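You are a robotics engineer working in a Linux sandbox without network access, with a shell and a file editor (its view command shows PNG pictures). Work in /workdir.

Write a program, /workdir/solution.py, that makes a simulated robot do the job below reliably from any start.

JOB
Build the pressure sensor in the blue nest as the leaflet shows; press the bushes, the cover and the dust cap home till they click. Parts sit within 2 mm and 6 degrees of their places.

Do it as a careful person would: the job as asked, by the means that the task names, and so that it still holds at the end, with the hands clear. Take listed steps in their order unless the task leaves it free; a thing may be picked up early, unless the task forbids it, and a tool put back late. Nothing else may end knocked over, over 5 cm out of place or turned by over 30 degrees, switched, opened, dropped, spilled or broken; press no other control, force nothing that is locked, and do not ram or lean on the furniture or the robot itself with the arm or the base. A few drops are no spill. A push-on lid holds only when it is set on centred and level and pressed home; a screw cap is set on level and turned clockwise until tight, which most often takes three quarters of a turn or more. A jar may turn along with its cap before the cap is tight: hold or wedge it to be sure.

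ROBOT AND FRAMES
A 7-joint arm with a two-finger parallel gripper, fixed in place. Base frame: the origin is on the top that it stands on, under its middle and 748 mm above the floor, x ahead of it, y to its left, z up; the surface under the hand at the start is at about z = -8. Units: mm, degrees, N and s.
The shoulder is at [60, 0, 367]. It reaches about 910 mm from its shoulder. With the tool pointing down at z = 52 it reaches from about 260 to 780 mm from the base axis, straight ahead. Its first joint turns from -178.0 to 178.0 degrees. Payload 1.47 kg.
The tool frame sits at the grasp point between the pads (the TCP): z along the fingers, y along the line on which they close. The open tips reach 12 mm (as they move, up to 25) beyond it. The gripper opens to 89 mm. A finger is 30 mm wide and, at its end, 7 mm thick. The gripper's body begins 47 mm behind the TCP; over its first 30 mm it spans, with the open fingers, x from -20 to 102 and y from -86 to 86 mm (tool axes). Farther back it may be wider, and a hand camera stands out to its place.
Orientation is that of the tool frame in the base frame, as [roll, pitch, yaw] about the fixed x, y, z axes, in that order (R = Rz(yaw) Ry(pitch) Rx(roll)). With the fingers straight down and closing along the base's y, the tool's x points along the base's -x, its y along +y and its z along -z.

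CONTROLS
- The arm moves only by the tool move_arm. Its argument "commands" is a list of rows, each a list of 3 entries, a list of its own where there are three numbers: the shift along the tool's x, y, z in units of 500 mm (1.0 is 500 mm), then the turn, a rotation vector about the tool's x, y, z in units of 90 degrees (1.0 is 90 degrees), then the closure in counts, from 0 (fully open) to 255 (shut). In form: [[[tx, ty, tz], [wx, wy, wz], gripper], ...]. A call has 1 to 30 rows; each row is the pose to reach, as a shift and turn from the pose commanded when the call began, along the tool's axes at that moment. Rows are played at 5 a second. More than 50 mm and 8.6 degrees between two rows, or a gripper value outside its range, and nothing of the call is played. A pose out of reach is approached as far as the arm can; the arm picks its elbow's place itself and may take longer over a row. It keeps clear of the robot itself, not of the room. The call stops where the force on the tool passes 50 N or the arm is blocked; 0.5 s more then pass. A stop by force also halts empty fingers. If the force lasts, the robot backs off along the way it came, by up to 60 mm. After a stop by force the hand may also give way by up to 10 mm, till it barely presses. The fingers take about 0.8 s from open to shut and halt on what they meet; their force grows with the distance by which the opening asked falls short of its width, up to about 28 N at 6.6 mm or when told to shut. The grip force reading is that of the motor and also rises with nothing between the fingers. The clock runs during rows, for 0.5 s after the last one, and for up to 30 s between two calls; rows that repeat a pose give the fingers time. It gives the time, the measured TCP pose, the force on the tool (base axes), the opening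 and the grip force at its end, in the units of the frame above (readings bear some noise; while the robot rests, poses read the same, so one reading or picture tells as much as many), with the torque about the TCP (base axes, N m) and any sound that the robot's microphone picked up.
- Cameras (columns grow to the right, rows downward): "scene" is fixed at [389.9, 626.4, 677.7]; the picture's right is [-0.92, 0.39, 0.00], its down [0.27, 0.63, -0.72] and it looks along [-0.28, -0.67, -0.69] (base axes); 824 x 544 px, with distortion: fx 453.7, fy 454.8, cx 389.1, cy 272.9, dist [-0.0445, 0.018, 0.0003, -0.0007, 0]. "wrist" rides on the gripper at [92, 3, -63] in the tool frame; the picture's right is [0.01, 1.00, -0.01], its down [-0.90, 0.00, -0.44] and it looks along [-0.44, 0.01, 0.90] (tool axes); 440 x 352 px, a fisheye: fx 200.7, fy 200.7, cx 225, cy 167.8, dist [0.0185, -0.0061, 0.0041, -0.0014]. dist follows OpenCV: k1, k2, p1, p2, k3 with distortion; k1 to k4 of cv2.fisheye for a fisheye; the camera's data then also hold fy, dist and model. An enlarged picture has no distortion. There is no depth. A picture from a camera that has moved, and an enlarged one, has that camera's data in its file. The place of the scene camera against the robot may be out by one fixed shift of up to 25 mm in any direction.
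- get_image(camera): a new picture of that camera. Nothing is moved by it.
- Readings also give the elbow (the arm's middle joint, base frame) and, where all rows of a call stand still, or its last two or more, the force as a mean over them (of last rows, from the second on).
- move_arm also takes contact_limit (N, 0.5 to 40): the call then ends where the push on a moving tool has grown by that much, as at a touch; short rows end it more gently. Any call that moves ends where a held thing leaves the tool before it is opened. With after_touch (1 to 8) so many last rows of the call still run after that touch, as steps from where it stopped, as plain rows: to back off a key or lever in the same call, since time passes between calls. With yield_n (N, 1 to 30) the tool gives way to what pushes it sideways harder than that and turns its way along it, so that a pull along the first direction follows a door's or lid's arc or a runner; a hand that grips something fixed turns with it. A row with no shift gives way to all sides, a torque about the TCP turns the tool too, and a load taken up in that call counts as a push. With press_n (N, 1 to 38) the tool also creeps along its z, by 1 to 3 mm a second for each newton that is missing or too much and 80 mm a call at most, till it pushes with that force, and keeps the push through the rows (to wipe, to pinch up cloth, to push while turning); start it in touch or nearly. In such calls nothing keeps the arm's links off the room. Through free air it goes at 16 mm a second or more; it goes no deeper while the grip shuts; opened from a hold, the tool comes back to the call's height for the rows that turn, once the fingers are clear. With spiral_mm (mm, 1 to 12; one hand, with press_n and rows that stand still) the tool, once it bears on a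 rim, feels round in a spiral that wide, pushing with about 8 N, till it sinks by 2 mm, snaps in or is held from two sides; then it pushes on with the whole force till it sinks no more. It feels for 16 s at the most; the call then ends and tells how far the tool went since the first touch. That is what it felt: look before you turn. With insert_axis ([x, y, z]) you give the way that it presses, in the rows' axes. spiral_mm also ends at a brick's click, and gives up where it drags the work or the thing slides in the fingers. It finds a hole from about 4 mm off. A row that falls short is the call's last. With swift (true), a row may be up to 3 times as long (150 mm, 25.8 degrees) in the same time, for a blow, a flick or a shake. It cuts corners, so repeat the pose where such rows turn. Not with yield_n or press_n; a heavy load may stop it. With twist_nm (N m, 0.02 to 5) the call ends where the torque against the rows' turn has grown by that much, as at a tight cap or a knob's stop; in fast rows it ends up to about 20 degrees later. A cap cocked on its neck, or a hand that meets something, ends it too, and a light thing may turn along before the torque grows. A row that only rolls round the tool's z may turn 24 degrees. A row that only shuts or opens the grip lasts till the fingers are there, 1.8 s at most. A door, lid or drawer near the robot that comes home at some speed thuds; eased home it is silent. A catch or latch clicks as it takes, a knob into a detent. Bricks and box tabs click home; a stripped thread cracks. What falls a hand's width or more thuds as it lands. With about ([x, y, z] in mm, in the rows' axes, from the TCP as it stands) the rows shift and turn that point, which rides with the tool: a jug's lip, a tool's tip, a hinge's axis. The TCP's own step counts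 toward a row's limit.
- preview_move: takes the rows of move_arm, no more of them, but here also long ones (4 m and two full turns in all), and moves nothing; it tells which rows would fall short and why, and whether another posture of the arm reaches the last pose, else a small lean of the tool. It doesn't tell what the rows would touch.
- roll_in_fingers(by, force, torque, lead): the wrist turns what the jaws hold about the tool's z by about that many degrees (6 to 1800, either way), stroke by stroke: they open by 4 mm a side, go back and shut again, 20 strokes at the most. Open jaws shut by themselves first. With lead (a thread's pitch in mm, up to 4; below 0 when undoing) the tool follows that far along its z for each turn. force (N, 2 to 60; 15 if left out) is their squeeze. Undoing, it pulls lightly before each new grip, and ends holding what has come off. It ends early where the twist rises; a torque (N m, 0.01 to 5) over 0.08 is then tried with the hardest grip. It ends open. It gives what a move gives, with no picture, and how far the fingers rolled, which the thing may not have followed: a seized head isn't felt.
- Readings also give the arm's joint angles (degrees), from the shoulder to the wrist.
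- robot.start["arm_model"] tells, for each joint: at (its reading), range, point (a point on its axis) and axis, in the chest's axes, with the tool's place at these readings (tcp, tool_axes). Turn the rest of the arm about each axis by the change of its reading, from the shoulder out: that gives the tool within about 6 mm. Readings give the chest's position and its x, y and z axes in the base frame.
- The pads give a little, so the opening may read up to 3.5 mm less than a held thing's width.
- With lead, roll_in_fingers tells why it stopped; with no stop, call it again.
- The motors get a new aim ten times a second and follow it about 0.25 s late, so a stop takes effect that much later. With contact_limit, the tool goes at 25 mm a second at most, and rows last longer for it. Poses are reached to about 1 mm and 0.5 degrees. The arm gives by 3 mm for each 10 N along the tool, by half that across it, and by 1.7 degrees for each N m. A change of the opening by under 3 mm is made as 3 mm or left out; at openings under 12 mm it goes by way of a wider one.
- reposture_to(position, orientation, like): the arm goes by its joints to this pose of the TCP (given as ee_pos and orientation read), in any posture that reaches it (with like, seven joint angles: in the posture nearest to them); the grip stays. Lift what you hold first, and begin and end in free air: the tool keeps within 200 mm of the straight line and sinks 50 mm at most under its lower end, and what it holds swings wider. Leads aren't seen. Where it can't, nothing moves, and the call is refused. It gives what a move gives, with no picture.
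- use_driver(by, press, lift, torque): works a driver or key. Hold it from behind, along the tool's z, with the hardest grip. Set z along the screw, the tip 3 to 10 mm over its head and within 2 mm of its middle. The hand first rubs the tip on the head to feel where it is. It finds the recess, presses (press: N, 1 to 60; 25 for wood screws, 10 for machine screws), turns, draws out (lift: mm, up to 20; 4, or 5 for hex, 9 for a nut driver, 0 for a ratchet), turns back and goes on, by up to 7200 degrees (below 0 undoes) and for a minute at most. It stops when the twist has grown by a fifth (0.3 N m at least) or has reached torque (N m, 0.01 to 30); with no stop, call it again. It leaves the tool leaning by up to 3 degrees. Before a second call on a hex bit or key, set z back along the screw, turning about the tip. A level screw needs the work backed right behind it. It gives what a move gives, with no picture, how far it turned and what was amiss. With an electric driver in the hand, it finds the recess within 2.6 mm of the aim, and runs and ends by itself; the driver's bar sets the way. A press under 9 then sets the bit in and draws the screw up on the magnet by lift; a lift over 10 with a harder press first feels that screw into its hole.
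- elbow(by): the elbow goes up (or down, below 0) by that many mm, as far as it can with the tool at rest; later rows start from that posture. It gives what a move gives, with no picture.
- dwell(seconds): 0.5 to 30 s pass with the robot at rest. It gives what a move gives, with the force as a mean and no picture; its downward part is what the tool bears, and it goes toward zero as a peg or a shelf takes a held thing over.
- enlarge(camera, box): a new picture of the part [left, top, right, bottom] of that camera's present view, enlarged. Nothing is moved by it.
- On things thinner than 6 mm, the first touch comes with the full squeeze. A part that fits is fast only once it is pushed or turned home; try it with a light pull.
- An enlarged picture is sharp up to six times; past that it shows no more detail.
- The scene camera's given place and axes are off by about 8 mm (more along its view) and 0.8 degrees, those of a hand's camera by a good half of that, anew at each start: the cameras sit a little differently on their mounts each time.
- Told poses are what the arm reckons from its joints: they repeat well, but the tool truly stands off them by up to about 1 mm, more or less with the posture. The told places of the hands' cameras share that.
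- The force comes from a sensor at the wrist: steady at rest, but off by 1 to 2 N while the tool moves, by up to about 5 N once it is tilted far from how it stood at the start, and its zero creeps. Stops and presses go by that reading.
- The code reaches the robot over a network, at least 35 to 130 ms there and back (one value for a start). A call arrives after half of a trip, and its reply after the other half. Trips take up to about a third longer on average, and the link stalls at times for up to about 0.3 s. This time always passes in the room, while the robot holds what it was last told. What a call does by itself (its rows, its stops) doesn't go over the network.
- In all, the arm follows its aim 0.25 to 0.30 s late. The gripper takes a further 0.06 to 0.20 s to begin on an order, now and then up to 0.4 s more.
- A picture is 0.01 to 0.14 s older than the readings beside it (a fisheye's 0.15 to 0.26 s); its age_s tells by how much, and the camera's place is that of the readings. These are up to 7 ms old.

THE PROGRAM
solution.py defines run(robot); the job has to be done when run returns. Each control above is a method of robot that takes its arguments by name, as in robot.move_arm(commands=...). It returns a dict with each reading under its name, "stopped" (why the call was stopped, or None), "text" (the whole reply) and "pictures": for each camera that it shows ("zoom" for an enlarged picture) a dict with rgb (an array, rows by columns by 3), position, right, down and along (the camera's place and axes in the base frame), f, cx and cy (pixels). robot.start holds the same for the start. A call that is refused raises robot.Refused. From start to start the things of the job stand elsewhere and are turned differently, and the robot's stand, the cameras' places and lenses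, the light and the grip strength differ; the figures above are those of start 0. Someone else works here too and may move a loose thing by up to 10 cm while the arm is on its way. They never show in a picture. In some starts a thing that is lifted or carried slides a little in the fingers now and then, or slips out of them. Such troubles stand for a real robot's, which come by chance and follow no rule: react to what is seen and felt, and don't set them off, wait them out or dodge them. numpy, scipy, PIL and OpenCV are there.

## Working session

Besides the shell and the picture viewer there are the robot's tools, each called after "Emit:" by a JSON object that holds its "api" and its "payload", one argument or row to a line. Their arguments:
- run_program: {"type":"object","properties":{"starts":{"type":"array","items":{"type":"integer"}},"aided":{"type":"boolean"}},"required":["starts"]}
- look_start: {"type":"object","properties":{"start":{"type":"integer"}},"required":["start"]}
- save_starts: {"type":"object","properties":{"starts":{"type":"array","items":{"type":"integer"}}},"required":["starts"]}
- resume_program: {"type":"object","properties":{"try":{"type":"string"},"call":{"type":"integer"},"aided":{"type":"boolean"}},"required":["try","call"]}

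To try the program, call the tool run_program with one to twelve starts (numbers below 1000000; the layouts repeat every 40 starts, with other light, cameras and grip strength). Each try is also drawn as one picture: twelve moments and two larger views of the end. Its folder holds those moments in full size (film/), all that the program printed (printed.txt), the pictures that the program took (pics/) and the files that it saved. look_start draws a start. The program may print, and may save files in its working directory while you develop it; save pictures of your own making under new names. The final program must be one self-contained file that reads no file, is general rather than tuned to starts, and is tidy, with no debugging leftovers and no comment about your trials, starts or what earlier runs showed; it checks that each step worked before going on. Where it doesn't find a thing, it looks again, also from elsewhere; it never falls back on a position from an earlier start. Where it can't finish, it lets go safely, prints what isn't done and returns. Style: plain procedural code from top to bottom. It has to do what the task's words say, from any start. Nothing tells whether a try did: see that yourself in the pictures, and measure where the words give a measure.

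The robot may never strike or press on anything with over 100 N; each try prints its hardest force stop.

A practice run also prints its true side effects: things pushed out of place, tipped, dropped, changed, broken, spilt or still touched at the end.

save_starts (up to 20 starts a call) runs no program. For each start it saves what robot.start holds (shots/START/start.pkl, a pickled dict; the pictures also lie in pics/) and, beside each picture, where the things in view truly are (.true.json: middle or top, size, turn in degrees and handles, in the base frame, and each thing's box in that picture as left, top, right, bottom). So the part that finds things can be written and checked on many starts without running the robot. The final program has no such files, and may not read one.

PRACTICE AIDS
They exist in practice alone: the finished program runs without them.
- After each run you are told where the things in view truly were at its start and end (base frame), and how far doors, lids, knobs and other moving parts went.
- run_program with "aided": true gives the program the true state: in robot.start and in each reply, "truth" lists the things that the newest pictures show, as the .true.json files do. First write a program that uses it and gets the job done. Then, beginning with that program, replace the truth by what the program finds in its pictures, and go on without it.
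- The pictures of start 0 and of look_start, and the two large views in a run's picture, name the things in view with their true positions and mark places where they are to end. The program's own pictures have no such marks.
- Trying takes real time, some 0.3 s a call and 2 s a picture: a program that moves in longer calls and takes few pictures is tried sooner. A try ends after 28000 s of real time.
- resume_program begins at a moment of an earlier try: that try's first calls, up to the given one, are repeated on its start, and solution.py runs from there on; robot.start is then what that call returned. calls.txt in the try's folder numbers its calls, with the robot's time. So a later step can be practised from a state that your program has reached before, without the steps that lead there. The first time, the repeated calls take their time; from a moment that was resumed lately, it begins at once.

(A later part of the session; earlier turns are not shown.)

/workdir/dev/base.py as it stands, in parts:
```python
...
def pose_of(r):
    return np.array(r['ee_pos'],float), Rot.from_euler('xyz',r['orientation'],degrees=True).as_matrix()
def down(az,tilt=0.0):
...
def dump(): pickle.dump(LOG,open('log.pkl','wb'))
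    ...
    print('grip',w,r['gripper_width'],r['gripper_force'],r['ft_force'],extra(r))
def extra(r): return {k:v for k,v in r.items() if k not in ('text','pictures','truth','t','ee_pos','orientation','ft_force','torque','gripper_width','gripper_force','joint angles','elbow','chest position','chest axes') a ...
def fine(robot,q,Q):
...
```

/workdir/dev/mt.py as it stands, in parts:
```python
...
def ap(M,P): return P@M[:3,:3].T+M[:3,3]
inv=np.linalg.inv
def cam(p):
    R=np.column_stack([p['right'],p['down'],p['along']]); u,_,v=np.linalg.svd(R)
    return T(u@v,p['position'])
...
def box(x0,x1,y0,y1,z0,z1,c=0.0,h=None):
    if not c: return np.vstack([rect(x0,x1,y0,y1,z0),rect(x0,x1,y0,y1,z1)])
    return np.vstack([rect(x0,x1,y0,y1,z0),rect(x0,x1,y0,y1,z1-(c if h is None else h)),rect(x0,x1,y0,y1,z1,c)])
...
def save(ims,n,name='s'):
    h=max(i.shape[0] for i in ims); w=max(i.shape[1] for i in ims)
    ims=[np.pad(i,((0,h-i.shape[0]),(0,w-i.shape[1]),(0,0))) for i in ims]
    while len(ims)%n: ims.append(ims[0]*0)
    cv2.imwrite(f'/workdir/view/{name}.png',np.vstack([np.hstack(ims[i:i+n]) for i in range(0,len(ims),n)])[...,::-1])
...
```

Emit:
{"api": "resume_program", "payload": {
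  "try": "010_start0",
  "call": 256,
  "aided": true
}}

```text
start 0: the program ran to its end; ended at 350 s after 78 calls; force stops 0; side effects: none; picture: runs/011_start0/film.png
truly, at the start (base frame, mm): open housing middle [117.0, 282.0, 5.0], turned 3.0 degrees; contact block middle [437.0, 53.0, 2.0], turned 15.0 degrees; circuit board middle [377.0, 358.0, 0.0], turned 43.0 degrees; gel ring middle [576.0, 177.0, 12.0], turned 4.0 degrees; cover gasket middle [652.0, 261.0, 10.0], turned 3.0 degrees; stem seal middle [630.0, 181.0, 10.0], turned -179.0 degrees; stem cover middle [62.0, 382.0, 17.0], turned -80.0 degrees; flanged bush middle [615.0, 126.0, 1.0], turned -106.0 degrees; flanged bush middle [257.0, 72.0, 1.0], turned -156.0 degrees; dust cap middle [627.0, 59.0, 1.0], turned -141.0 degrees; leaflet middle [191.0, 583.0, 125.0], turned -11.0 degrees
truly, at the end (base frame, mm): open housing middle [291.0, 218.0, 18.0], turned -2.0 degrees; cover gasket middle [292.0, 233.0, 29.0], turned -2.0 degrees; stem seal middle [290.0, 232.0, 78.0], turned -179.0 degrees; stem cover middle [290.0, 232.0, 56.0], turned 178.0 degrees; flanged bush middle [335.0, 231.0, 15.0], turned -117.0 degrees; flanged bush middle [249.0, 234.0, 15.0], turned -178.0 degrees; dust cap middle [627.0, 59.0, 1.0], turned -141.0 degrees; kitting board middle [570.0, 222.0, 2.0], turned 4.0 degrees; leaflet middle [191.0, 583.0, 125.0], turned -11.0 degrees
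291.5, 232.2, 143.4] [-179.6, 0.0, -2.4] [-0.4, 0.0, -0.1] 17.2 [36.2, -4.4, 9.1, 158.2, 2.2, 25.8, 45.6] 
rel [0, 0, 0] [0.15, 0, 0] [291.5, 232.2, 143.4] [-179.6, 0.0, -2.4] [-0.4, -0.1, -0.1] 17.2 [36.2, -4.4, 9.1, 158.2, 2.2, 25.8, 45.6] 
rel [0, 0, 0] [0.15, 0, 0] [291.6, 232.2, 143.4] [-178.9, 0.3, -2.3] [-0.5, 0.0, -0.1] 17.2 [36.3, -4.5, 8.8, 158.4, 3.8, 25.4, 44.0] 
rel [0, 0, 0] [0.15, 0, 0] [291.5, 232.1, 143.3] [-178.9, 0.3, -2.3] [-0.5, -0.1, 0.0] 17.2 [36.3, -4.5, 8.8, 158.5, 3.8, 25.5, 44.1] 
rel [0, 0, 0] [0.15, 0, 0] [291.5, 232.1, 143.3] [-178.9, 0.3, -2.3] [-0.6, 0.1, 0.0] 17.2 [36.3, -4.5, 8.8, 158.5, 3.8, 25.5, 44.1] 
rel [0, 0, 0] [0.15, 0, 0] [291.5, 232.1, 143.3] [-178.9, 0.3, -2.3] [-0.7, -0.1, 0.0] 17.2 [36.3, -4.5, 8.8, 158.4, 3.8, 25.5, 44.1] 
rel [0, 0, 0] [0.15, 0, 0] [292.0, 232.8, 143.4] [-178.5, 0.1, -2.4] [-0.7, -0.1, 0.0] 17.2 [36.4, -4.6, 8.7, 158.7, 4.3, 24.8, 43.6] 
rel [0, 0, 5] (0, 0, 0) [291.7, 232.5, 149.0] [-178.5, 0.1, -2.3] [-0.6, -0.2, 0.4] 17.2 [36.4, -5.9, 8.7, 158.7, 4.6, 26.2, 43.4] 
rel [0, 0, -5] (0, 0, 0) [291.9, 232.5, 144.0] [-178.5, 0.1, -2.3] [-0.3, -0.4, 0.2] 17.2 [36.3, -4.8, 8.8, 158.7, 4.4, 25.0, 43.5] 
rel [0, 0, 5] (0, 0, 0) [291.7, 232.3, 147.9] [-178.5, 0.1, -2.3] [-0.5, 0.2, 0.2] 17.2 [36.4, -5.7, 8.8, 158.7, 4.5, 25.9, 43.4] 
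rel [0, 0, -5] (0, 0, 0) [291.8, 232.5, 144.1] [-178.5, 0.1, -2.3] [-0.6, -0.1, 0.1] 17.2 [36.3, -4.8, 8.8, 158.7, 4.4, 25.0, 43.5] 
rel [0, 0, 5] (0, 0, 0) [291.5, 232.4, 148.0] [-178.5, 0.1, -2.3] [-0.5, -0.2, 0.1] 17.2 [36.3, -5.7, 8.8, 158.7, 4.6, 26.0, 43.4] 
rel [0, 0, -5] (0, 0, 0) [291.8, 232.5, 143.9] [-178.5, 0.1, -2.3] [-0.5, 0.2, 0.3] 17.2 [36.3, -4.7, 8.9, 158.7, 4.4, 24.9, 43.5] 
rel [0, 0, 5] (0, 0, 0) [291.3, 232.4, 148.7] [-178.5, 0.1, -2.3] [-0.7, 0.1, 0.4] 17.2 [36.3, -5.9, 8.9, 158.7, 4.6, 26.1, 43.4] 
rel [0, 0, -5] (0, 0, 0) [291.9, 232.7, 144.1] [-178.5, 0.1, -2.3] [-0.6, 0.0, 0.4] 17.2 [36.2, -4.7, 8.9, 158.7, 4.4, 25.0, 43.5] 
rel [0, 0, 5] (0, 0, 0) [291.1, 232.4, 148.7] [-178.5, 0.1, -2.3] [-0.7, 0.0, 0.0] 17.2 [36.3, -5.8, 8.9, 158.7, 4.6, 26.1, 43.4] 
rel [0, 0, -5] (0, 0, 0) [291.5, 232.6, 143.8] [-178.5, 0.1, -2.3] [-0.4, 0.1, -0.1] 17.2 [36.2, -4.7, 9.0, 158.8, 4.4, 24.9, 43.5] 
rel [0, 0, 5] (0, 0, 0) [292.1, 232.7, 148.7] [-178.5, 0.1, -2.3] [-0.6, 0.2, 0.4] 17.2 [36.2, -5.7, 9.0, 158.5, 4.6, 26.1, 43.3] 
rel [0, 0, -5] (0, 0, 0) [291.5, 232.3, 143.6] [-178.5, 0.1, -2.3] [-0.9, 0.2, 0.3] 17.2 [36.1, -4.7, 9.0, 158.8, 4.4, 24.9, 43.5]
```

```bash
cd /workdir && grep -v '^snap' runs/011_start0/printed.txt | cut -c1-200 | sed 's/(0, 0, 0)//' | head -78
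```

```text
cam [ 90.89678132   2.73298271 -62.55874001] [[ 0.01090652 -0.8962979  -0.44324838]
 [ 0.99987515  0.00526716  0.01401577]
 [-0.01021905 -0.44343634  0.89627498]]
grip 32 32.0 0.1 [0.0, -0.2, 0.3] {'stopped': None, 'mean force': [-0.1, -0.27, 0.23]}
rel [0, 0, 15]  [290.8, 232.0, 116.4] [180.0, 0.1, -2.5] [-0.1, 0.0, 0.0] 32.0 [36.7, 1.7, 8.3, 158.3, -0.6, 20.1, 48.0] 
grip 18.2 18.0 0.1 [-0.2, -0.2, 0.0] {'stopped': None, 'mean force': [-0.07, -0.21, -0.08]}
[('stem seal', [291.0, 233.0, 80.0], [73.0, 86.0], 179.0, 19)]
rel [0, 0, -20]  [291.4, 233.1, 108.4] [180.0, 0.1, -2.5] [-0.4, -0.3, 0.4] 18.4 [36.7, 3.8, 8.1, 157.9, -1.5, 18.4, 48.7] stopped in row 8: the force on the tool changed by
rel [0, 0, -1.5]  [291.5, 233.2, 108.3] [180.0, 0.0, -2.5] [-0.8, -0.6, 2.8] 18.4 [36.7, 3.8, 8.1, 157.9, -1.5, 18.3, 48.8] 
[('stem seal', [291.0, 233.0, 79.0], [73.0, 86.0], 179.0, 19)]
rel [0, 0, -1.5]  [291.5, 233.2, 108.1] [-179.9, 0.0, -2.4] [-1.3, 0.0, 4.6] 18.4 [36.6, 3.8, 8.2, 158.0, -1.4, 18.1, 48.6] 
rel [0, 0, -1.5]  [291.6, 233.5, 107.6] [-179.8, 0.0, -2.4] [-2.4, -0.6, 9.2] 18.4 [36.6, 4.0, 8.2, 158.0, -1.4, 18.0, 48.6] 
rel [0, 0, -1.5]  [291.6, 233.7, 107.3] [-180.0, 0.1, -2.5] [-3.3, -1.7, 12.7] 18.8 [36.7, 4.1, 8.2, 157.8, -1.7, 18.1, 48.9] 
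rel [0, 0, -1.5]  [291.6, 233.7, 106.9] [-180.0, 0.1, -2.5] [-4.0, -2.4, 15.3] 19.6 [36.7, 4.3, 8.1, 157.8, -1.8, 18.1, 49.0] 
[('stem seal', [291.0, 233.0, 79.0], [71.0, 86.0], -179.0, 21)]
rel [0, 0, -1.5]  [291.6, 233.7, 106.6] [-180.0, 0.1, -2.4] [-5.1, -3.7, 19.0] 19.6 [36.6, 4.3, 8.2, 157.7, -1.8, 18.1, 48.9] 
rel [0, 0, -1.5]  [291.5, 233.8, 106.4] [-180.0, 0.1, -2.4] [-5.8, -4.4, 21.9] 20.0 [36.6, 4.4, 8.2, 157.7, -1.7, 18.1, 48.9] 
rel [0, 0, -1.5]  [291.4, 234.0, 106.3] [179.9, 0.2, -2.4] [-6.7, -5.0, 24.7] 20.4 [36.6, 4.5, 8.2, 157.7, -1.8, 18.1, 48.9] 
rel [0, 0, -1.5]  [291.2, 233.9, 105.8] [179.8, 0.5, -2.2] [-9.6, -6.5, 30.8] 20.0 [36.4, 4.6, 8.5, 157.5, -1.3, 18.4, 48.2] 
[('stem seal', [291.0, 233.0, 78.0], [70.0, 85.0], -178.0, 22)]
rel [0, 0, 45]  [290.8, 232.5, 139.4] [180.0, 0.2, -2.3] [-0.1, -0.3, 0.1] 17.2 [36.2, -3.4, 9.2, 158.0, 1.5, 25.6, 46.4] stopped in row 1: the held thing left the tool; th
[('stem seal', [290.0, 232.0, 78.0], [70.0, 85.0], -179.0, 22)]
rel [0.2, 0, 0]  [290.8, 232.5, 139.4] [179.9, 0.2, -2.4] [-0.1, -0.4, 0.1] 17.2 [36.2, -3.4, 9.3, 157.9, 1.5, 25.6, 46.4] 
rel [0.2, 0, 0]  [290.8, 232.5, 139.4] [179.9, 0.2, -2.4] [-0.2, -0.5, 0.0] 17.2 [36.2, -3.4, 9.3, 157.9, 1.5, 25.6, 46.4] 
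rel [0.2, 0, 0]  [290.8, 232.5, 139.4] [179.9, 0.2, -2.4] [-0.1, -0.4, 0.0] 17.2 [36.2, -3.4, 9.3, 157.9, 1.5, 25.6, 46.4] 
rel [0.2, 0, 0]  [291.8, 232.0, 139.4] [180.0, 0.2, -2.4] [-0.3, -0.5, 0.1] 17.2 [36.1, -3.3, 9.2, 157.9, 1.5, 25.6, 46.3] 
rel [0.2, 0, 0]  [291.7, 232.0, 139.4] [179.9, 0.2, -2.4] [-0.2, -0.4, 0.1] 17.2 [36.1, -3.3, 9.2, 157.9, 1.5, 25.6, 46.3] 
rel [0.2, 0, 0]  [291.7, 232.0, 139.4] [179.9, 0.2, -2.4] [-0.3, -0.3, 0.1] 17.2 [36.1, -3.3, 9.2, 157.9, 1.5, 25.6, 46.3] 
rel [0.2, 0, 0]  [291.7, 232.0, 139.4] [179.9, 0.2, -2.4] [-0.3, -0.5, 0.1] 17.2 [36.1, -3.3, 9.2, 157.9, 1.5, 25.6, 46.3] 
rel [0.2, 0, 0]  [291.7, 232.0, 139.4] [179.9, 0.2, -2.4] [-0.3, -0.4, 0.1] 17.2 [36.1, -3.3, 9.2, 157.9, 1.5, 25.6, 46.3] 
rel [0.2, 0, 0]  [292.9, 232.7, 139.6] [180.0, 0.2, -2.4] [-0.6, -0.3, 0.0] 17.2 [36.0, -3.1, 9.1, 157.6, 1.4, 25.6, 46.2] 
rel [0.2, 0, 0]  [292.7, 232.6, 139.5] [179.9, 0.2, -2.4] [-0.6, -0.4, 0.1] 17.2 [36.0, -3.1, 9.1, 157.6, 1.4, 25.6, 46.2] 
rel [0.2, 0, 0]  [292.8, 232.7, 139.5] [180.0, 0.2, -2.4] [-0.6, -0.3, 0.0] 17.2 [36.0, -3.1, 9.1, 157.6, 1.4, 25.6, 46.2] 
rel [0.2, 0, 0]  [292.8, 232.7, 139.5] [180.0, 0.2, -2.4] [-0.6, -0.4, 0.1] 17.2 [36.0, -3.1, 9.1, 157.6, 1.4, 25.6, 46.2] 
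rel [0.2, 0, 0]  [292.7, 232.7, 139.5] [179.9, 0.2, -2.4] [-0.6, -0.3, 0.0] 17.2 [36.0, -3.1, 9.1, 157.6, 1.4, 25.6, 46.2] 
rel [0.2, 0, 0]  [294.0, 232.1, 139.3] [180.0, 0.2, -2.4] [-0.5, -0.3, 0.1] 17.2 [35.9, -3.1, 9.0, 157.6, 1.4, 25.6, 46.1] 
rel [-0.2, 0, 0]  [294.0, 232.2, 139.3] [179.9, 0.2, -2.4] [-0.5, -0.4, 0.0] 17.2 [35.9, -3.0, 9.0, 157.5, 1.3, 25.6, 46.1] 
rel [-0.2, 0, 0]  [292.8, 232.5, 139.3] [179.9, 0.2, -2.3] [-0.4, -0.4, 0.1] 17.2 [36.0, -3.1, 9.1, 157.6, 1.4, 25.6, 46.3] 
rel [-0.2, 0, 0]  [292.9, 232.5, 139.4] [180.0, 0.2, -2.4] [-0.3, -0.4, 0.1] 17.2 [36.0, -3.1, 9.1, 157.6, 1.4, 25.6, 46.2] 
rel [-0.2, 0, 0]  [292.9, 232.5, 139.3] [179.9, 0.2, -2.4] [-0.4, -0.4, 0.0] 17.2 [36.0, -3.1, 9.1, 157.6, 1.4, 25.6, 46.2] 
rel [-0.2, 0, 0]  [292.9, 232.5, 139.3] [179.9, 0.2, -2.4] [-0.3, -0.4, 0.0] 17.2 [36.0, -3.1, 9.1, 157.6, 1.4, 25.6, 46.2] 
rel [-0.2, 0, 0]  [292.9, 232.5, 139.3] [179.9, 0.2, -2.4] [-0.4, -0.4, 0.0] 17.2 [36.0, -3.1, 9.1, 157.6, 1.4, 25.6, 46.2] 
rel [-0.2, 0, 0]  [291.9, 232.8, 139.3] [179.9, 0.2, -2.3] [-0.5, -0.2, 0.2] 17.2 [36.1, -3.2, 9.2, 157.7, 1.4, 25.6, 46.4] 
rel [-0.2, 0, 0]  [292.0, 232.8, 139.3] [179.9, 0.2, -2.4] [-0.5, 0.0, 0.2] 17.2 [36.1, -3.2, 9.2, 157.7, 1.4, 25.6, 46.4] 
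rel [0, 0, 0]  [292.0, 232.8, 139.3] [179.9, 0.2, -2.4] [-0.6, -0.1, 0.2] 17.2 [36.1, -3.2, 9.2, 157.7, 1.4, 25.6, 46.4] 
rel [0, 0, 0]  [292.0, 232.8, 139.3] [179.9, 0.2, -2.4] [-0.5, -0.2, 0.1] 17.2 [36.1, -3.2, 9.2, 157.7, 1.4, 25.6, 46.4] 
rel [0, 0, 0]  [292.0, 232.8, 139.3] [179.9, 0.2, -2.4] [-0.5, -0.2, 0.1] 17.2 [36.1, -3.2, 9.2, 157.7, 1.4, 25.6, 46.4] 
rel [0, 0, 0]  [292.0, 232.8, 139.3] [179.9, 0.2, -2.4] [-0.5, -0.2, 0.1] 17.2 [36.1, -3.2, 9.2, 157.7, 1.4, 25.6, 46.4] 
rel [0, 0, 0.4]  [291.8, 232.4, 140.1] [179.9, 0.2, -2.3] [-0.6, -0.3, 0.6] 17.2 [36.1, -3.4, 9.2, 157.8, 1.5, 25.7, 46.3] 
rel [0, 0, 0.4]  [291.7, 232.4, 140.4] [179.9, 0.2, -2.4] [-0.3, -0.3, 0.1] 17.2 [36.1, -3.5, 9.2, 157.8, 1.5, 25.8, 46.3] 
rel [0, 0, 0.4]  [291.8, 232.4, 140.4] [179.9, 0.2, -2.4] [-0.4, -0.3, 0.1] 17.2 [36.1, -3.5, 9.2, 157.8, 1.5, 25.8, 46.3] 
rel [0, 0, 0.4]  [291.5, 232.3, 141.2] [180.0, 0.2, -2.4] [-0.4, -0.1, 0.1] 17.2 [36.1, -3.8, 9.2, 157.8, 1.6, 26.0, 46.2] 
rel [0, 0, 0.4]  [291.5, 232.3, 141.2] [179.9, 0.2, -2.4] [-0.4, 0.0, 0.1] 17.2 [36.1, -3.7, 9.2, 157.8, 1.6, 26.0, 46.2] 
rel [0, 0, 0.4]  [291.5, 232.3, 141.2] [179.9, 0.2, -2.4] [-0.4, -0.1, 0.1] 17.2 [36.1, -3.7, 9.2, 157.8, 1.6, 26.0, 46.2] 
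rel [0, 0, 0.4]  [291.5, 232.4, 142.3] [180.0, 0.2, -2.4] [-0.5, -0.5, 0.1] 17.2 [36.1, -4.0, 9.2, 157.8, 1.7, 26.3, 46.2] 
rel [0, 0, 0.4]  [291.4, 232.4, 142.2] [179.9, 0.2, -2.4] [-0.5, -0.4, 0.1] 17.2 [36.1, -3.9, 9.2, 157.8, 1.7, 26.3, 46.2] 
rel [0, 0, 0.4]  [291.6, 232.4, 143.5] [180.0, 0.2, -2.4] [-0.4, -0.2, 0.1] 17.2 [36.1, -4.2, 9.2, 157.8, 1.7, 26.5, 46.1] 
rel [0, 0, 0.4]  [291.5, 232.4, 143.4] [179.9, 0.2, -2.4] [-0.5, -0.1, 0.0] 17.2 [36.1, -4.1, 9.2, 157.8, 1.7, 26.5, 46.1] 
rel [0, 0, 0] [0.15, 0, 0] [291.5, 232.4, 143.4] [180.0, 0.2, -2.4] [-0.4, -0.1, 0.0] 17.2 [36.1, -4.2, 9.2, 157.8, 1.7, 26.5, 46.1] 
rel [0, 0, 0] [0.15, 0, 0] [291.5, 232.4, 143.4] [180.0, 0.2, -2.4] [-0.4, -0.3, 0.1] 17.2 [36.1, -4.2, 9.2, 157.8, 1.7, 26.5, 46.1] 
rel [0, 0, 0] [0.15, 0, 0] [291.5, 232.3, 143.4] [-179.6, 0.0, -2.4] [-0.3, 0.0, -0.1] 17.2 [36.2, -4.4, 9.1, 158.2, 2.3, 25.8, 45.6] 
rel [0, 0, 0] [0.15, 0, 0] [291.5, 232.2, 143.4] [-179.6, 0.0, -2.4] [-0.4, 0.0, -0.1] 17.2 [36.2, -4.4, 9.1, 158.2, 2.2, 25.8, 45.6] 
rel [0, 0, 0] [0.15, 0, 0] [291.5, 232.2, 143.4] [-179.6, 0.0, -2.4] [-0.4, -0.1, -0.1] 17.2 [36.2, -4.4, 9.1, 158.2, 2.2, 25.8, 45.6] 
rel [0, 0, 0] [0.15, 0, 0] [291.6, 232.2, 143.4] [-178.9, 0.3, -2.3] [-0.5, 0.0, -0.1] 17.2 [36.3, -4.5, 8.8, 158.4, 3.8, 25.4, 44.0] 
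rel [0, 0, 0] [0.15, 0, 0] [291.5, 232.1, 143.3] [-178.9, 0.3, -2.3] [-0.5, -0.1, 0.0] 17.2 [36.3, -4.5, 8.8, 158.5, 3.8, 25.5, 44.1] 
rel [0, 0, 0] [0.15, 0, 0] [291.5, 232.1, 143.3] [-178.9, 0.3, -2.3] [-0.6, 0.1, 0.0] 17.2 [36.3, -4.5, 8.8, 158.5, 3.8, 25.5, 44.1] 
rel [0, 0, 0] [0.15, 0, 0] [291.5, 232.1, 143.3] [-178.9, 0.3, -2.3] [-0.7, -0.1, 0.0] 17.2 [36.3, -4.5, 8.8, 158.4, 3.8, 25.5, 44.1] 
rel [0, 0, 0] [0.15, 0, 0] [292.0, 232.8, 143.4] [-178.5, 0.1, -2.4] [-0.7, -0.1, 0.0] 17.2 [36.4, -4.6, 8.7, 158.7, 4.3, 24.8, 43.6] 
rel [0, 0, 5]  [291.7, 232.5, 149.0] [-178.5, 0.1, -2.3] [-0.6, -0.2, 0.4] 17.2 [36.4, -5.9, 8.7, 158.7, 4.6, 26.2, 43.4] 
rel [0, 0, -5]  [291.9, 232.5, 144.0] [-178.5, 0.1, -2.3] [-0.3, -0.4, 0.2] 17.2 [36.3, -4.8, 8.8, 158.7, 4.4, 25.0, 43.5] 
rel [0, 0, 5]  [291.7, 232.3, 147.9] [-178.5, 0.1, -2.3] [-0.5, 0.2, 0.2] 17.2 [36.4, -5.7, 8.8, 158.7, 4.5, 25.9, 43.4] 
rel [0, 0, -5]  [291.8, 232.5, 144.1] [-178.5, 0.1, -2.3] [-0.6, -0.1, 0.1] 17.2 [36.3, -4.8, 8.8, 158.7, 4.4, 25.0, 43.5] 
rel [0, 0, 5]  [291.5, 232.4, 148.0] [-178.5, 0.1, -2.3] [-0.5, -0.2, 0.1] 17.2 [36.3, -5.7, 8.8, 158.7, 4.6, 26.0, 43.4] 
rel [0, 0, -5]  [291.8, 232.5, 143.9] [-178.5, 0.1, -2.3] [-0.5, 0.2, 0.3] 17.2 [36.3, -4.7, 8.9, 158.7, 4.4, 24.9, 43.5] 
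rel [0, 0, 5]  [291.3, 232.4, 148.7] [-178.5, 0.1, -2.3] [-0.7, 0.1, 0.4] 17.2 [36.3, -5.9, 8.9, 158.7, 4.6, 26.1, 43.4] 
rel [0, 0, -5]  [291.9, 232.7, 144.1] [-178.5, 0.1, -2.3] [-0.6, 0.0, 0.4] 17.2 [36.2, -4.7, 8.9, 158.7, 4.4, 25.0, 43.5] 
rel [0, 0, 5]  [291.1, 232.4, 148.7] [-178.5, 0.1, -2.3] [-0.7, 0.0, 0.0] 17.2 [36.3, -5.8, 8.9, 158.7, 4.6, 26.1, 43.4] 
rel [0, 0, -5]  [291.5, 232.6, 143.8] [-178.5, 0.1, -2.3] [-0.4, 0.1, -0.1] 17.2 [36.2, -4.7, 9.0, 158.8, 4.4, 24.9, 43.5] 
```

```bash
cd /workdir && cat > dev/b1.py <<'E'
import pickle,numpy as np,cv2
T=pickle.load(open('dev/truth40.pkl','rb'))
print(T[0][-2:])
N={}
ims=[np.full((900,1000,3),255,np.uint8),np.full((900,1000,3),255,np.uint8)]
col={'open housing':(120,120,120),'flanged bush':(0,100,160),'contact block':(0,140,255),'circuit board':(0,90,0),'gel ring':(0,220,220),'cover gasket':(255,100,0),'stem cover':(0,0,0),'stem seal':(0,220,0),'dust cap':(0,0,255)}
for s in range(40):
    st=pickle.load(open(f'shots/{s}/start.pkl','rb')); p=st['pictures']['scene']
    g=np.arange(-600,600,2.); X,Y=np.meshgrid(g+200,g); P=np.stack([X,Y,0*X+5],-1).reshape(-1,3)
    R=np.column_stack([p['right'],p['down'],p['along']]); C=(P-p['position'])@R
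    uv=(C[:,:2]/np.maximum(C[:,2:],1)); r2=np.minimum((uv**2).sum(1,keepdims=True),1.5); uv=uv*(1+p['dist'][0]*r2+p['dist'][1]*r2**2)*p['f']+[p['cx'],p['cy']]
    o=cv2.remap(p['rgb'],uv.reshape(600,600,2).astype(np.float32),None,1).astype(float)
    m=((o[...,2]>1.45*o[...,0])&(o[...,2]>50)).astype(np.uint8)
    cs=cv2.findContours(m,0,1)[0]; best=None
    for c in cs:
        (u,v),(a,b),an=cv2.minAreaRect(c)
        if a<b: a,b,an=b,a,an+90
        e=abs(2*a-165)+abs(2*b-135)
        if best is None or e<best[0]: best=(e,2*u-400,2*v-600,an)
    lf=[t for t in T[s] if t['name']=='leaflet']; 
    e,x,y,an=best
    if lf: an=(an-lf[0]['yaw']+90)%180-90+lf[0]['yaw']
    N[s]=(x,y,an)
    c,sn=np.cos(np.radians(an)),np.sin(np.radians(an)); Rn=np.array([[c,-sn],[sn,c]])
    f=lambda q:(np.array(q[:2])-[x,y])@Rn
    print(s,'e%3d nest %4d %4d yaw %4d r %d az %d'%(e,x,y,an,np.hypot(x-60,y),np.degrees(np.arctan2(y,x-60))),'leaf',(f(lf[0]['centre']).round(),round(lf[0]['yaw']-an)) if lf else None,'base',f([60,0]).round(),'ee',np.round(st['ee_pos']),np.round(st['joint angles'][6]), 'cam',np.round(st['pictures']['wrist']['f']),st['pictures']['wrist']['rgb'].shape)
    for t in T[s]:
        if t['name'] in col:
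            q=f(t['centre']); cv2.circle(ims[0],(int(q[0]+430),int(450-q[1])),4,col[t['name']],-1)
            if lf:
                a=np.radians(lf[0]['yaw']); q=(np.array(t['centre'][:2])-lf[0]['centre'][:2])@np.array([[np.cos(a),-np.sin(a)],[np.sin(a),np.cos(a)]])
                cv2.circle(ims[1],(int(q[0]+400),int(150-q[1])),4,col[t['name']],-1)
cv2.rectangle(ims[0],(350,386),(510,514),(255,0,0)); cv2.rectangle(ims[1],(190,54),(610,246),(255,0,0))
cv2.imwrite('view/s.png',np.hstack(ims)); pickle.dump(N,open('dev/nest40.pkl','wb'))
E
python dev/b1.py
```

```text
[{'name': 'dust cap', 'centre': [627.0, 59.0, 1.0], 'size': [22.0, 22.0, 17.0], 'yaw': -141.0, 'tilt': 0, 'foot_top_z': [-8.0, 9.0]}, {'name': 'leaflet', 'centre': [191.0, 583.0, 125.0], 'size': [420.0, 193.0, 265.0], 'yaw': -11.0, 'tilt': 0, 'foot_top_z': [-8.0, 257.0], 'box': [214, 43, 421, 317]}]
0 e  6 nest  286  225 yaw   -3 r 319 az 44 leaf (array([-115.,  352.]), -8) base [-213. -238.] ee [112. 468. 340.] -96.0 cam 201.0 (352, 440, 3)
1 e 12 nest  439  -85 yaw  131 r 388 az -12 leaf None base [314. 230.] ee [ 369. -291.  277.] 136.0 cam 202.0 (352, 440, 3)
2 e 10 nest  291  233 yaw  178 r 329 az 45 leaf None base [227. 239.] ee [ 520. -125.  272.] 124.0 cam 203.0 (352, 440, 3)
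3 e  4 nest  326  241 yaw  180 r 358 az 42 leaf None base [266. 241.] ee [456. -82. 339.] 129.0 cam 210.0 (352, 440, 3)
4 e  8 nest  254  288 yaw  179 r 347 az 56 leaf None base [189. 291.] ee [424.  68. 334.] -134.0 cam 222.0 (352, 440, 3)
5 e 12 nest  355 -154 yaw  -51 r 333 az -27 leaf (array([-69., 342.]), 4) base [-306. -133.] ee [ 452. -102.  332.] 127.0 cam 197.0 (352, 440, 3)
6 e  8 nest  360  191 yaw    3 r 356 az 32 leaf (array([-15., 418.]), -1) base [-312. -172.] ee [156. 458. 296.] -102.0 cam 207.0 (352, 440, 3)
7 e 14 nest  359  258 yaw  178 r 395 az 40 leaf None base [293. 265.] ee [ 451. -103.  277.] 124.0 cam 197.0 (352, 440, 3)
8 e 13 nest  458 -155 yaw  -48 r 428 az -21 leaf (array([  5., 394.]), 1) base [-380. -198.] ee [420. 165. 321.] -142.0 cam 215.0 (352, 440, 3)
9 e 25 nest  318    1 yaw  -41 r 258 az 0 leaf (array([ 56., 366.]), 2) base [-192. -174.] ee [369. 130. 306.] -138.0 cam 206.0 (352, 440, 3)
10 e  8 nest  392   -3 yaw  -46 r 332 az 0 leaf (array([ 13., 369.]), 5) base [-230. -241.] ee [442. 300. 335.] -142.0 cam 193.0 (352, 440, 3)
11 e 10 nest  455  139 yaw   44 r 419 az 19 leaf None base [-381.  176.] ee [459. 273. 307.] -145.0 cam 194.0 (352, 440, 3)
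12 e 28 nest  319  283 yaw    1 r 383 az 47 leaf None base [-267. -276.] ee [461.  44. 301.] -144.0 cam 206.0 (352, 440, 3)
13 e 31 nest  360  229 yaw  173 r 378 az 37 leaf None base [273. 262.] ee [462.  26. 282.] -152.0 cam 210.0 (352, 440, 3)
14 e 28 nest  381  249 yaw    0 r 406 az 37 leaf (array([-57., 327.]), -4) base [-321. -249.] ee [354. 330. 289.] -132.0 cam 199.0 (352, 440, 3)
15 e 32 nest  270 -330 yaw  -84 r 391 az -57 leaf (array([ -6., 332.]), -10) base [-348. -179.] ee [ 286. -231.  304.] 132.0 cam 198.0 (352, 440, 3)
16 e  5 nest  356  228 yaw  173 r 374 az 37 leaf None base [268. 261.] ee [ 467. -114.  261.] 161.0 cam 198.0 (352, 440, 3)
17 e 64 nest  461  248 yaw  -34 r 471 az 31 leaf (array([-138.,  269.]), 23) base [-189. -432.] ee [270. 278. 231.] -129.0 cam 219.0 (352, 440, 3)
18 e 28 nest  337  237 yaw  175 r 365 az 40 leaf None base [257. 259.] ee [458.  62. 267.] -145.0 cam 211.0 (352, 440, 3)
19 e  3 nest  284  -55 yaw  130 r 230 az -13 leaf None base [188. 134.] ee [ 251. -274.  256.] 123.0 cam 202.0 (352, 440, 3)
20 e  5 nest  209  506 yaw   94 r 528 az 73 leaf None base [-494.  188.] ee [371. 126. 299.] -138.0 cam 203.0 (352, 440, 3)
21 e 18 nest  441 -144 yaw  -51 r 407 az -20 leaf (array([ 91., 363.]), -4) base [-349. -210.] ee [ 442. -138.  342.] 122.0 cam 222.0 (352, 440, 3)
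22 e 19 nest  256 -116 yaw  -87 r 228 az -30 leaf (array([ 94., 341.]), 3) base [-124. -192.] ee [ 227. -310.  272.] 116.0 cam 212.0 (352, 440, 3)
23 e 30 nest  386 -258 yaw  175 r 416 az -38 leaf (array([ 11., 365.]), 2) base [ 346. -232.] ee [ 116. -340.  275.] 98.0 cam 195.0 (352, 440, 3)
24 e 10 nest  357    7 yaw  -43 r 297 az 1 leaf (array([ 83., 345.]), -6) base [-212. -208.] ee [463. -12. 342.] 134.0 cam 213.0 (352, 440, 3)
25 e 17 nest  241  360 yaw   92 r 403 az 63 leaf None base [-352.  198.] ee [ 52. 501. 274.] -88.0 cam 194.0 (352, 440, 3)
26 e 21 nest  250  404 yaw  -93 r 447 az 64 leaf (array([-64., 346.]), -2) base [ 416. -165.] ee [267. 314. 252.] -125.0 cam 198.0 (352, 440, 3)
27 e  7 nest  224 -228 yaw  -94 r 281 az -54 leaf (array([ 87., 366.]), -8) base [-214. -182.] ee [ 427. -135.  320.] 152.0 cam 208.0 (352, 440, 3)
28 e 11 nest  333  -60 yaw  135 r 280 az -12 leaf None base [236. 151.] ee [ 347. -307.  325.] 132.0 cam 216.0 (352, 440, 3)
29 e  8 nest  388  -51 yaw  -45 r 332 az -8 leaf (array([  1., 354.]), 2) base [-269. -196.] ee [ 503. -179.  253.] 157.0 cam 193.0 (352, 440, 3)
30 e 17 nest  370  219 yaw   -3 r 380 az 35 leaf (array([ 40., 371.]), 1) base [-295. -240.] ee [292. 342. 267.] -125.0 cam 195.0 (352, 440, 3)
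31 e  2 nest  320  259 yaw    6 r 367 az 44 leaf (array([ 70., 314.]), 1) base [-287. -229.] ee [ 72. 365. 309.] -94.0 cam 199.0 (352, 440, 3)
32 e 21 nest  390  182 yaw   -1 r 377 az 28 leaf (array([-88., 347.]), 10) base [-326. -190.] ee [232. 457. 275.] -110.0 cam 200.0 (352, 440, 3)
33 e  5 nest  373  -28 yaw  -45 r 314 az -5 leaf (array([ 14., 326.]), -4) base [-242. -202.] ee [451. 106. 303.] -138.0 cam 196.0 (352, 440, 3)
34 e 18 nest  183 -290 yaw  -97 r 316 az -66 leaf (array([139., 318.]), -9) base [-273. -159.] ee [ 121. -520.  299.] 96.0 cam 220.0 (352, 440, 3)
35 e  5 nest  280  240 yaw    6 r 326 az 47 leaf (array([-95., 359.]), 13) base [-248. -212.] ee [343. 399. 240.] -124.0 cam 212.0 (352, 440, 3)
36 e  3 nest  402  218 yaw  172 r 406 az 32 leaf None base [312. 261.] ee [438. 114. 346.] -135.0 cam 215.0 (352, 440, 3)
37 e 73 nest  196  550 yaw    6 r 567 az 76 leaf None base [-194. -533.] ee [461. 226. 294.] -151.0 cam 211.0 (352, 440, 3)
38 e 26 nest  348  229 yaw   -1 r 368 az 38 leaf (array([ 86., 341.]), 0) base [-282. -237.] ee [296. 392. 332.] -121.0 cam 196.0 (352, 440, 3)
39 e 17 nest  287 -293 yaw  -83 r 370 az -52 leaf (array([-72., 340.]), 0) base [-319. -190.] ee [ 248. -327.  256.] 119.0 cam 212.0 (352, 440, 3)
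```

View /workdir/view/s.png

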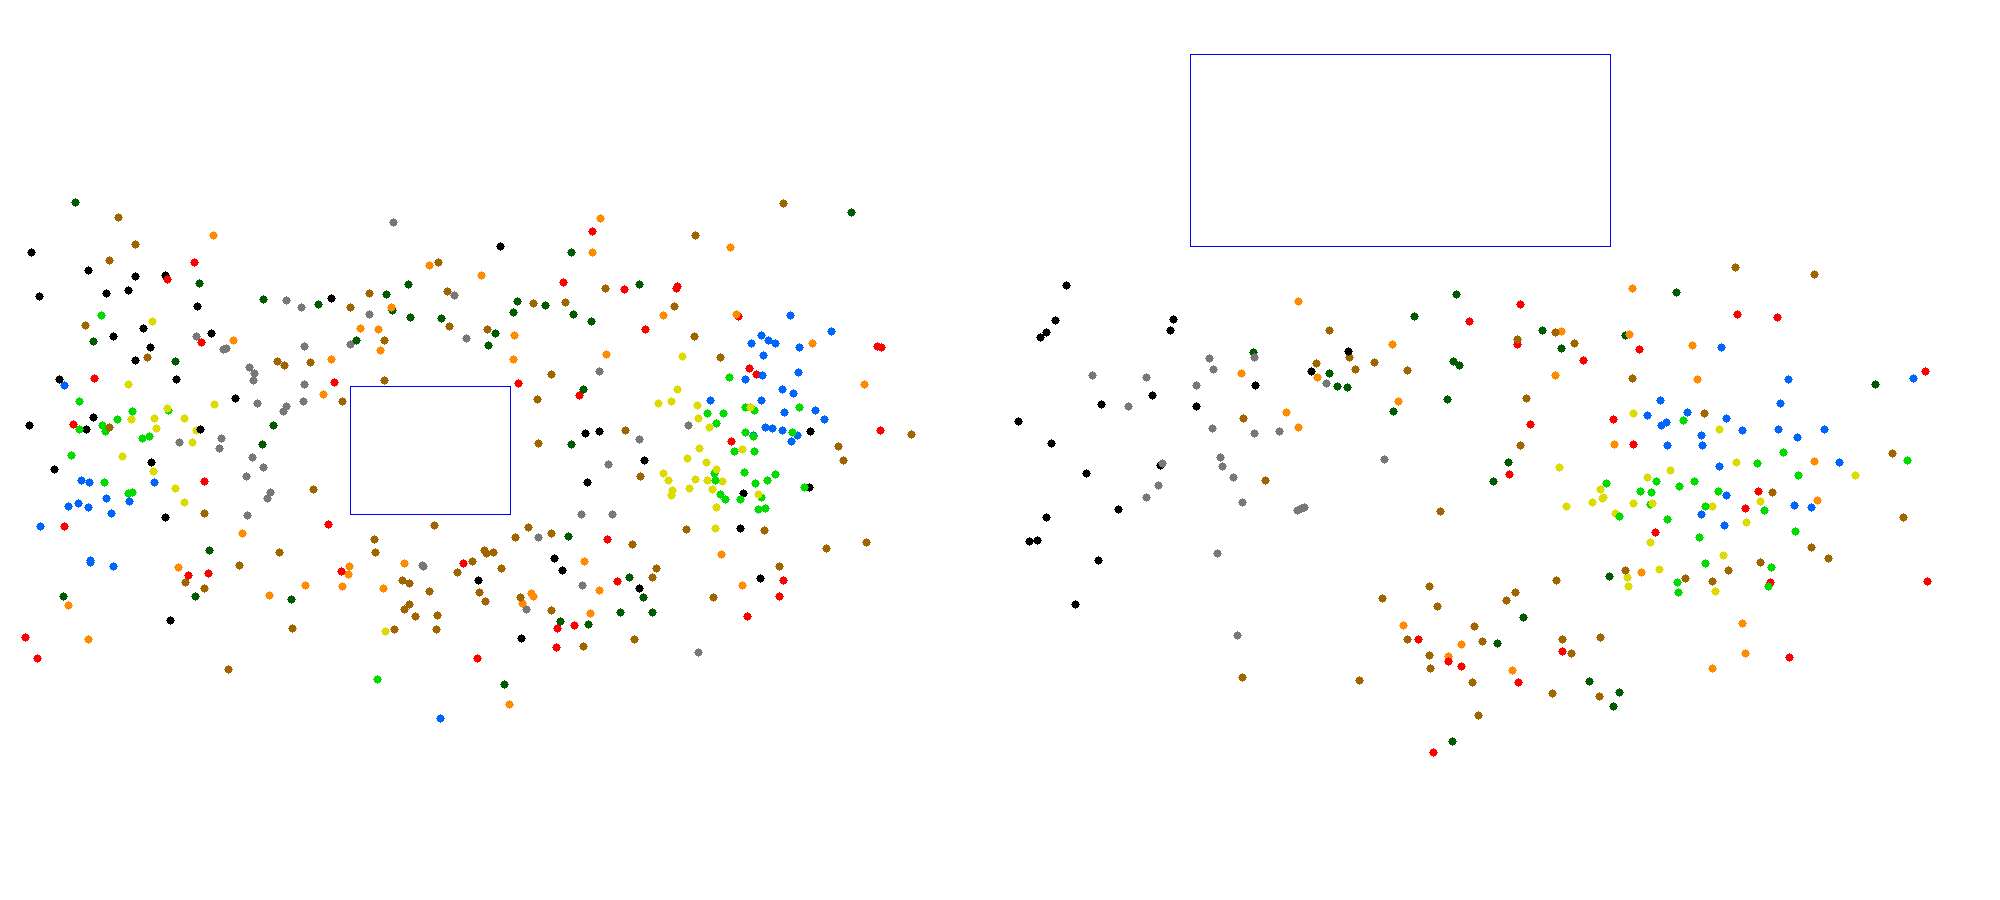

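```bash
cd /workdir && cat > dev/b2.py <<'E'
import sys; sys.path.insert(0,'dev')
from mt import *
def pj(p,P):
    R=np.column_stack([p['right'],p['down'],p['along']]); C=(P-p['position'])@R
    uv=C[:,:2]/np.maximum(C[:,2:],1); r2=np.minimum((uv**2).sum(1,keepdims=True),1.5); return uv*(1+p['dist'][0]*r2+p['dist'][1]*r2**2)*p['f']+[p['cx'],p['cy']]
def dr(im,p,V,c):
    u=pj(p,V).round().astype(int)
    for i in range(4):
        for a,b in ((i,(i+1)%4),(i+4,(i+1)%4+4),(i,i+4)): cv2.line(im,tuple(u[a]),tuple(u[b]),c,1)
ims=[]
for s in (3,4,11,20,23,25,26,37,15,22,34,19):
    st=pickle.load(open(f'shots/{s}/start.pkl','rb')); p=st['pictures']['scene']; im=p['rgb'].copy()
    dr(im,p,box(-138,138,-130,218,70,100),(255,0,0))
    M=T(Rot.from_euler('xyz',st['orientation'],degrees=True).as_matrix(),st['ee_pos'])
    for b in (box(-40,40,-65,65,-150,-47),box(70,115,-25,25,-95,-42),box(-100,-40,-35,35,-190,-110)): dr(im,p,ap(M,b),(255,0,255))
    cv2.putText(im,str(s),(5,25),0,1,(255,0,0),2); ims.append(cv2.resize(im,None,fx=.8,fy=.8,interpolation=cv2.INTER_AREA))
save(ims,3)
C=[]
for s in range(40):
    st=pickle.load(open(f'shots/{s}/start.pkl','rb')); p=st['pictures']['wrist']
    M=inv(T(Rot.from_euler('xyz',st['orientation'],degrees=True).as_matrix(),st['ee_pos']))@cam(p)
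    C.append(np.r_[M[:3,3],M[:3,2],M[:3,0],p['f'],p['cx'],p['cy'],st['chest position']])
C=np.array(C); np.set_printoptions(suppress=True,precision=2,linewidth=200); print(C.min(0));print(C.max(0))
print(st['text'])
E
python dev/b2.py; grep -A8 '===== cap' runs/008_start0/printed.txt | grep grip | cut -c1-100
```

```text
[ 83.43  -6.8  -65.6   -0.59  -0.07   0.81  -0.12   0.99  -0.11 192.6  210.1  167.2   -0.2   -0.2  366.8 ]
[ 92.81   5.45 -58.8   -0.44   0.07   0.9    0.11   1.     0.1  221.9  231.5  185.     0.2    0.2  367.2 ]
t: 0.0
ee_pos: [248.2, -326.7, 255.6]
orientation: [-180.0, 0.0, -179.9]
ft_force: [0.0, 0.0, 0.0]
torque: [0.0, 0.0, 0.0]
gripper_width: 88.7
gripper_force: 0.1
joint angles: [-65.6, -12.2, 5.5, 142.4, 1.5, 49.8, 118.7]
elbow: [59.9, 12.0, 664.1]
chest position: [0.0, -0.1, 367.0]
chest axes: [[1.0, 0.0005, 0.0], [-0.0005, 1.0, 0.0], [0.0, 0.0, 1.0]]
grip 33.92999999999999 34.0 0.1 [0.0, 0.0, -0.1] {'stopped': None, 'mean force': [-0.17, 0.03, 0.14]
grip 19.929999999999996 21.6 18.6 [0.0, -0.3, 0.1] {'stopped': None, 'mean force': [-0.07, -0.32, 0.
```

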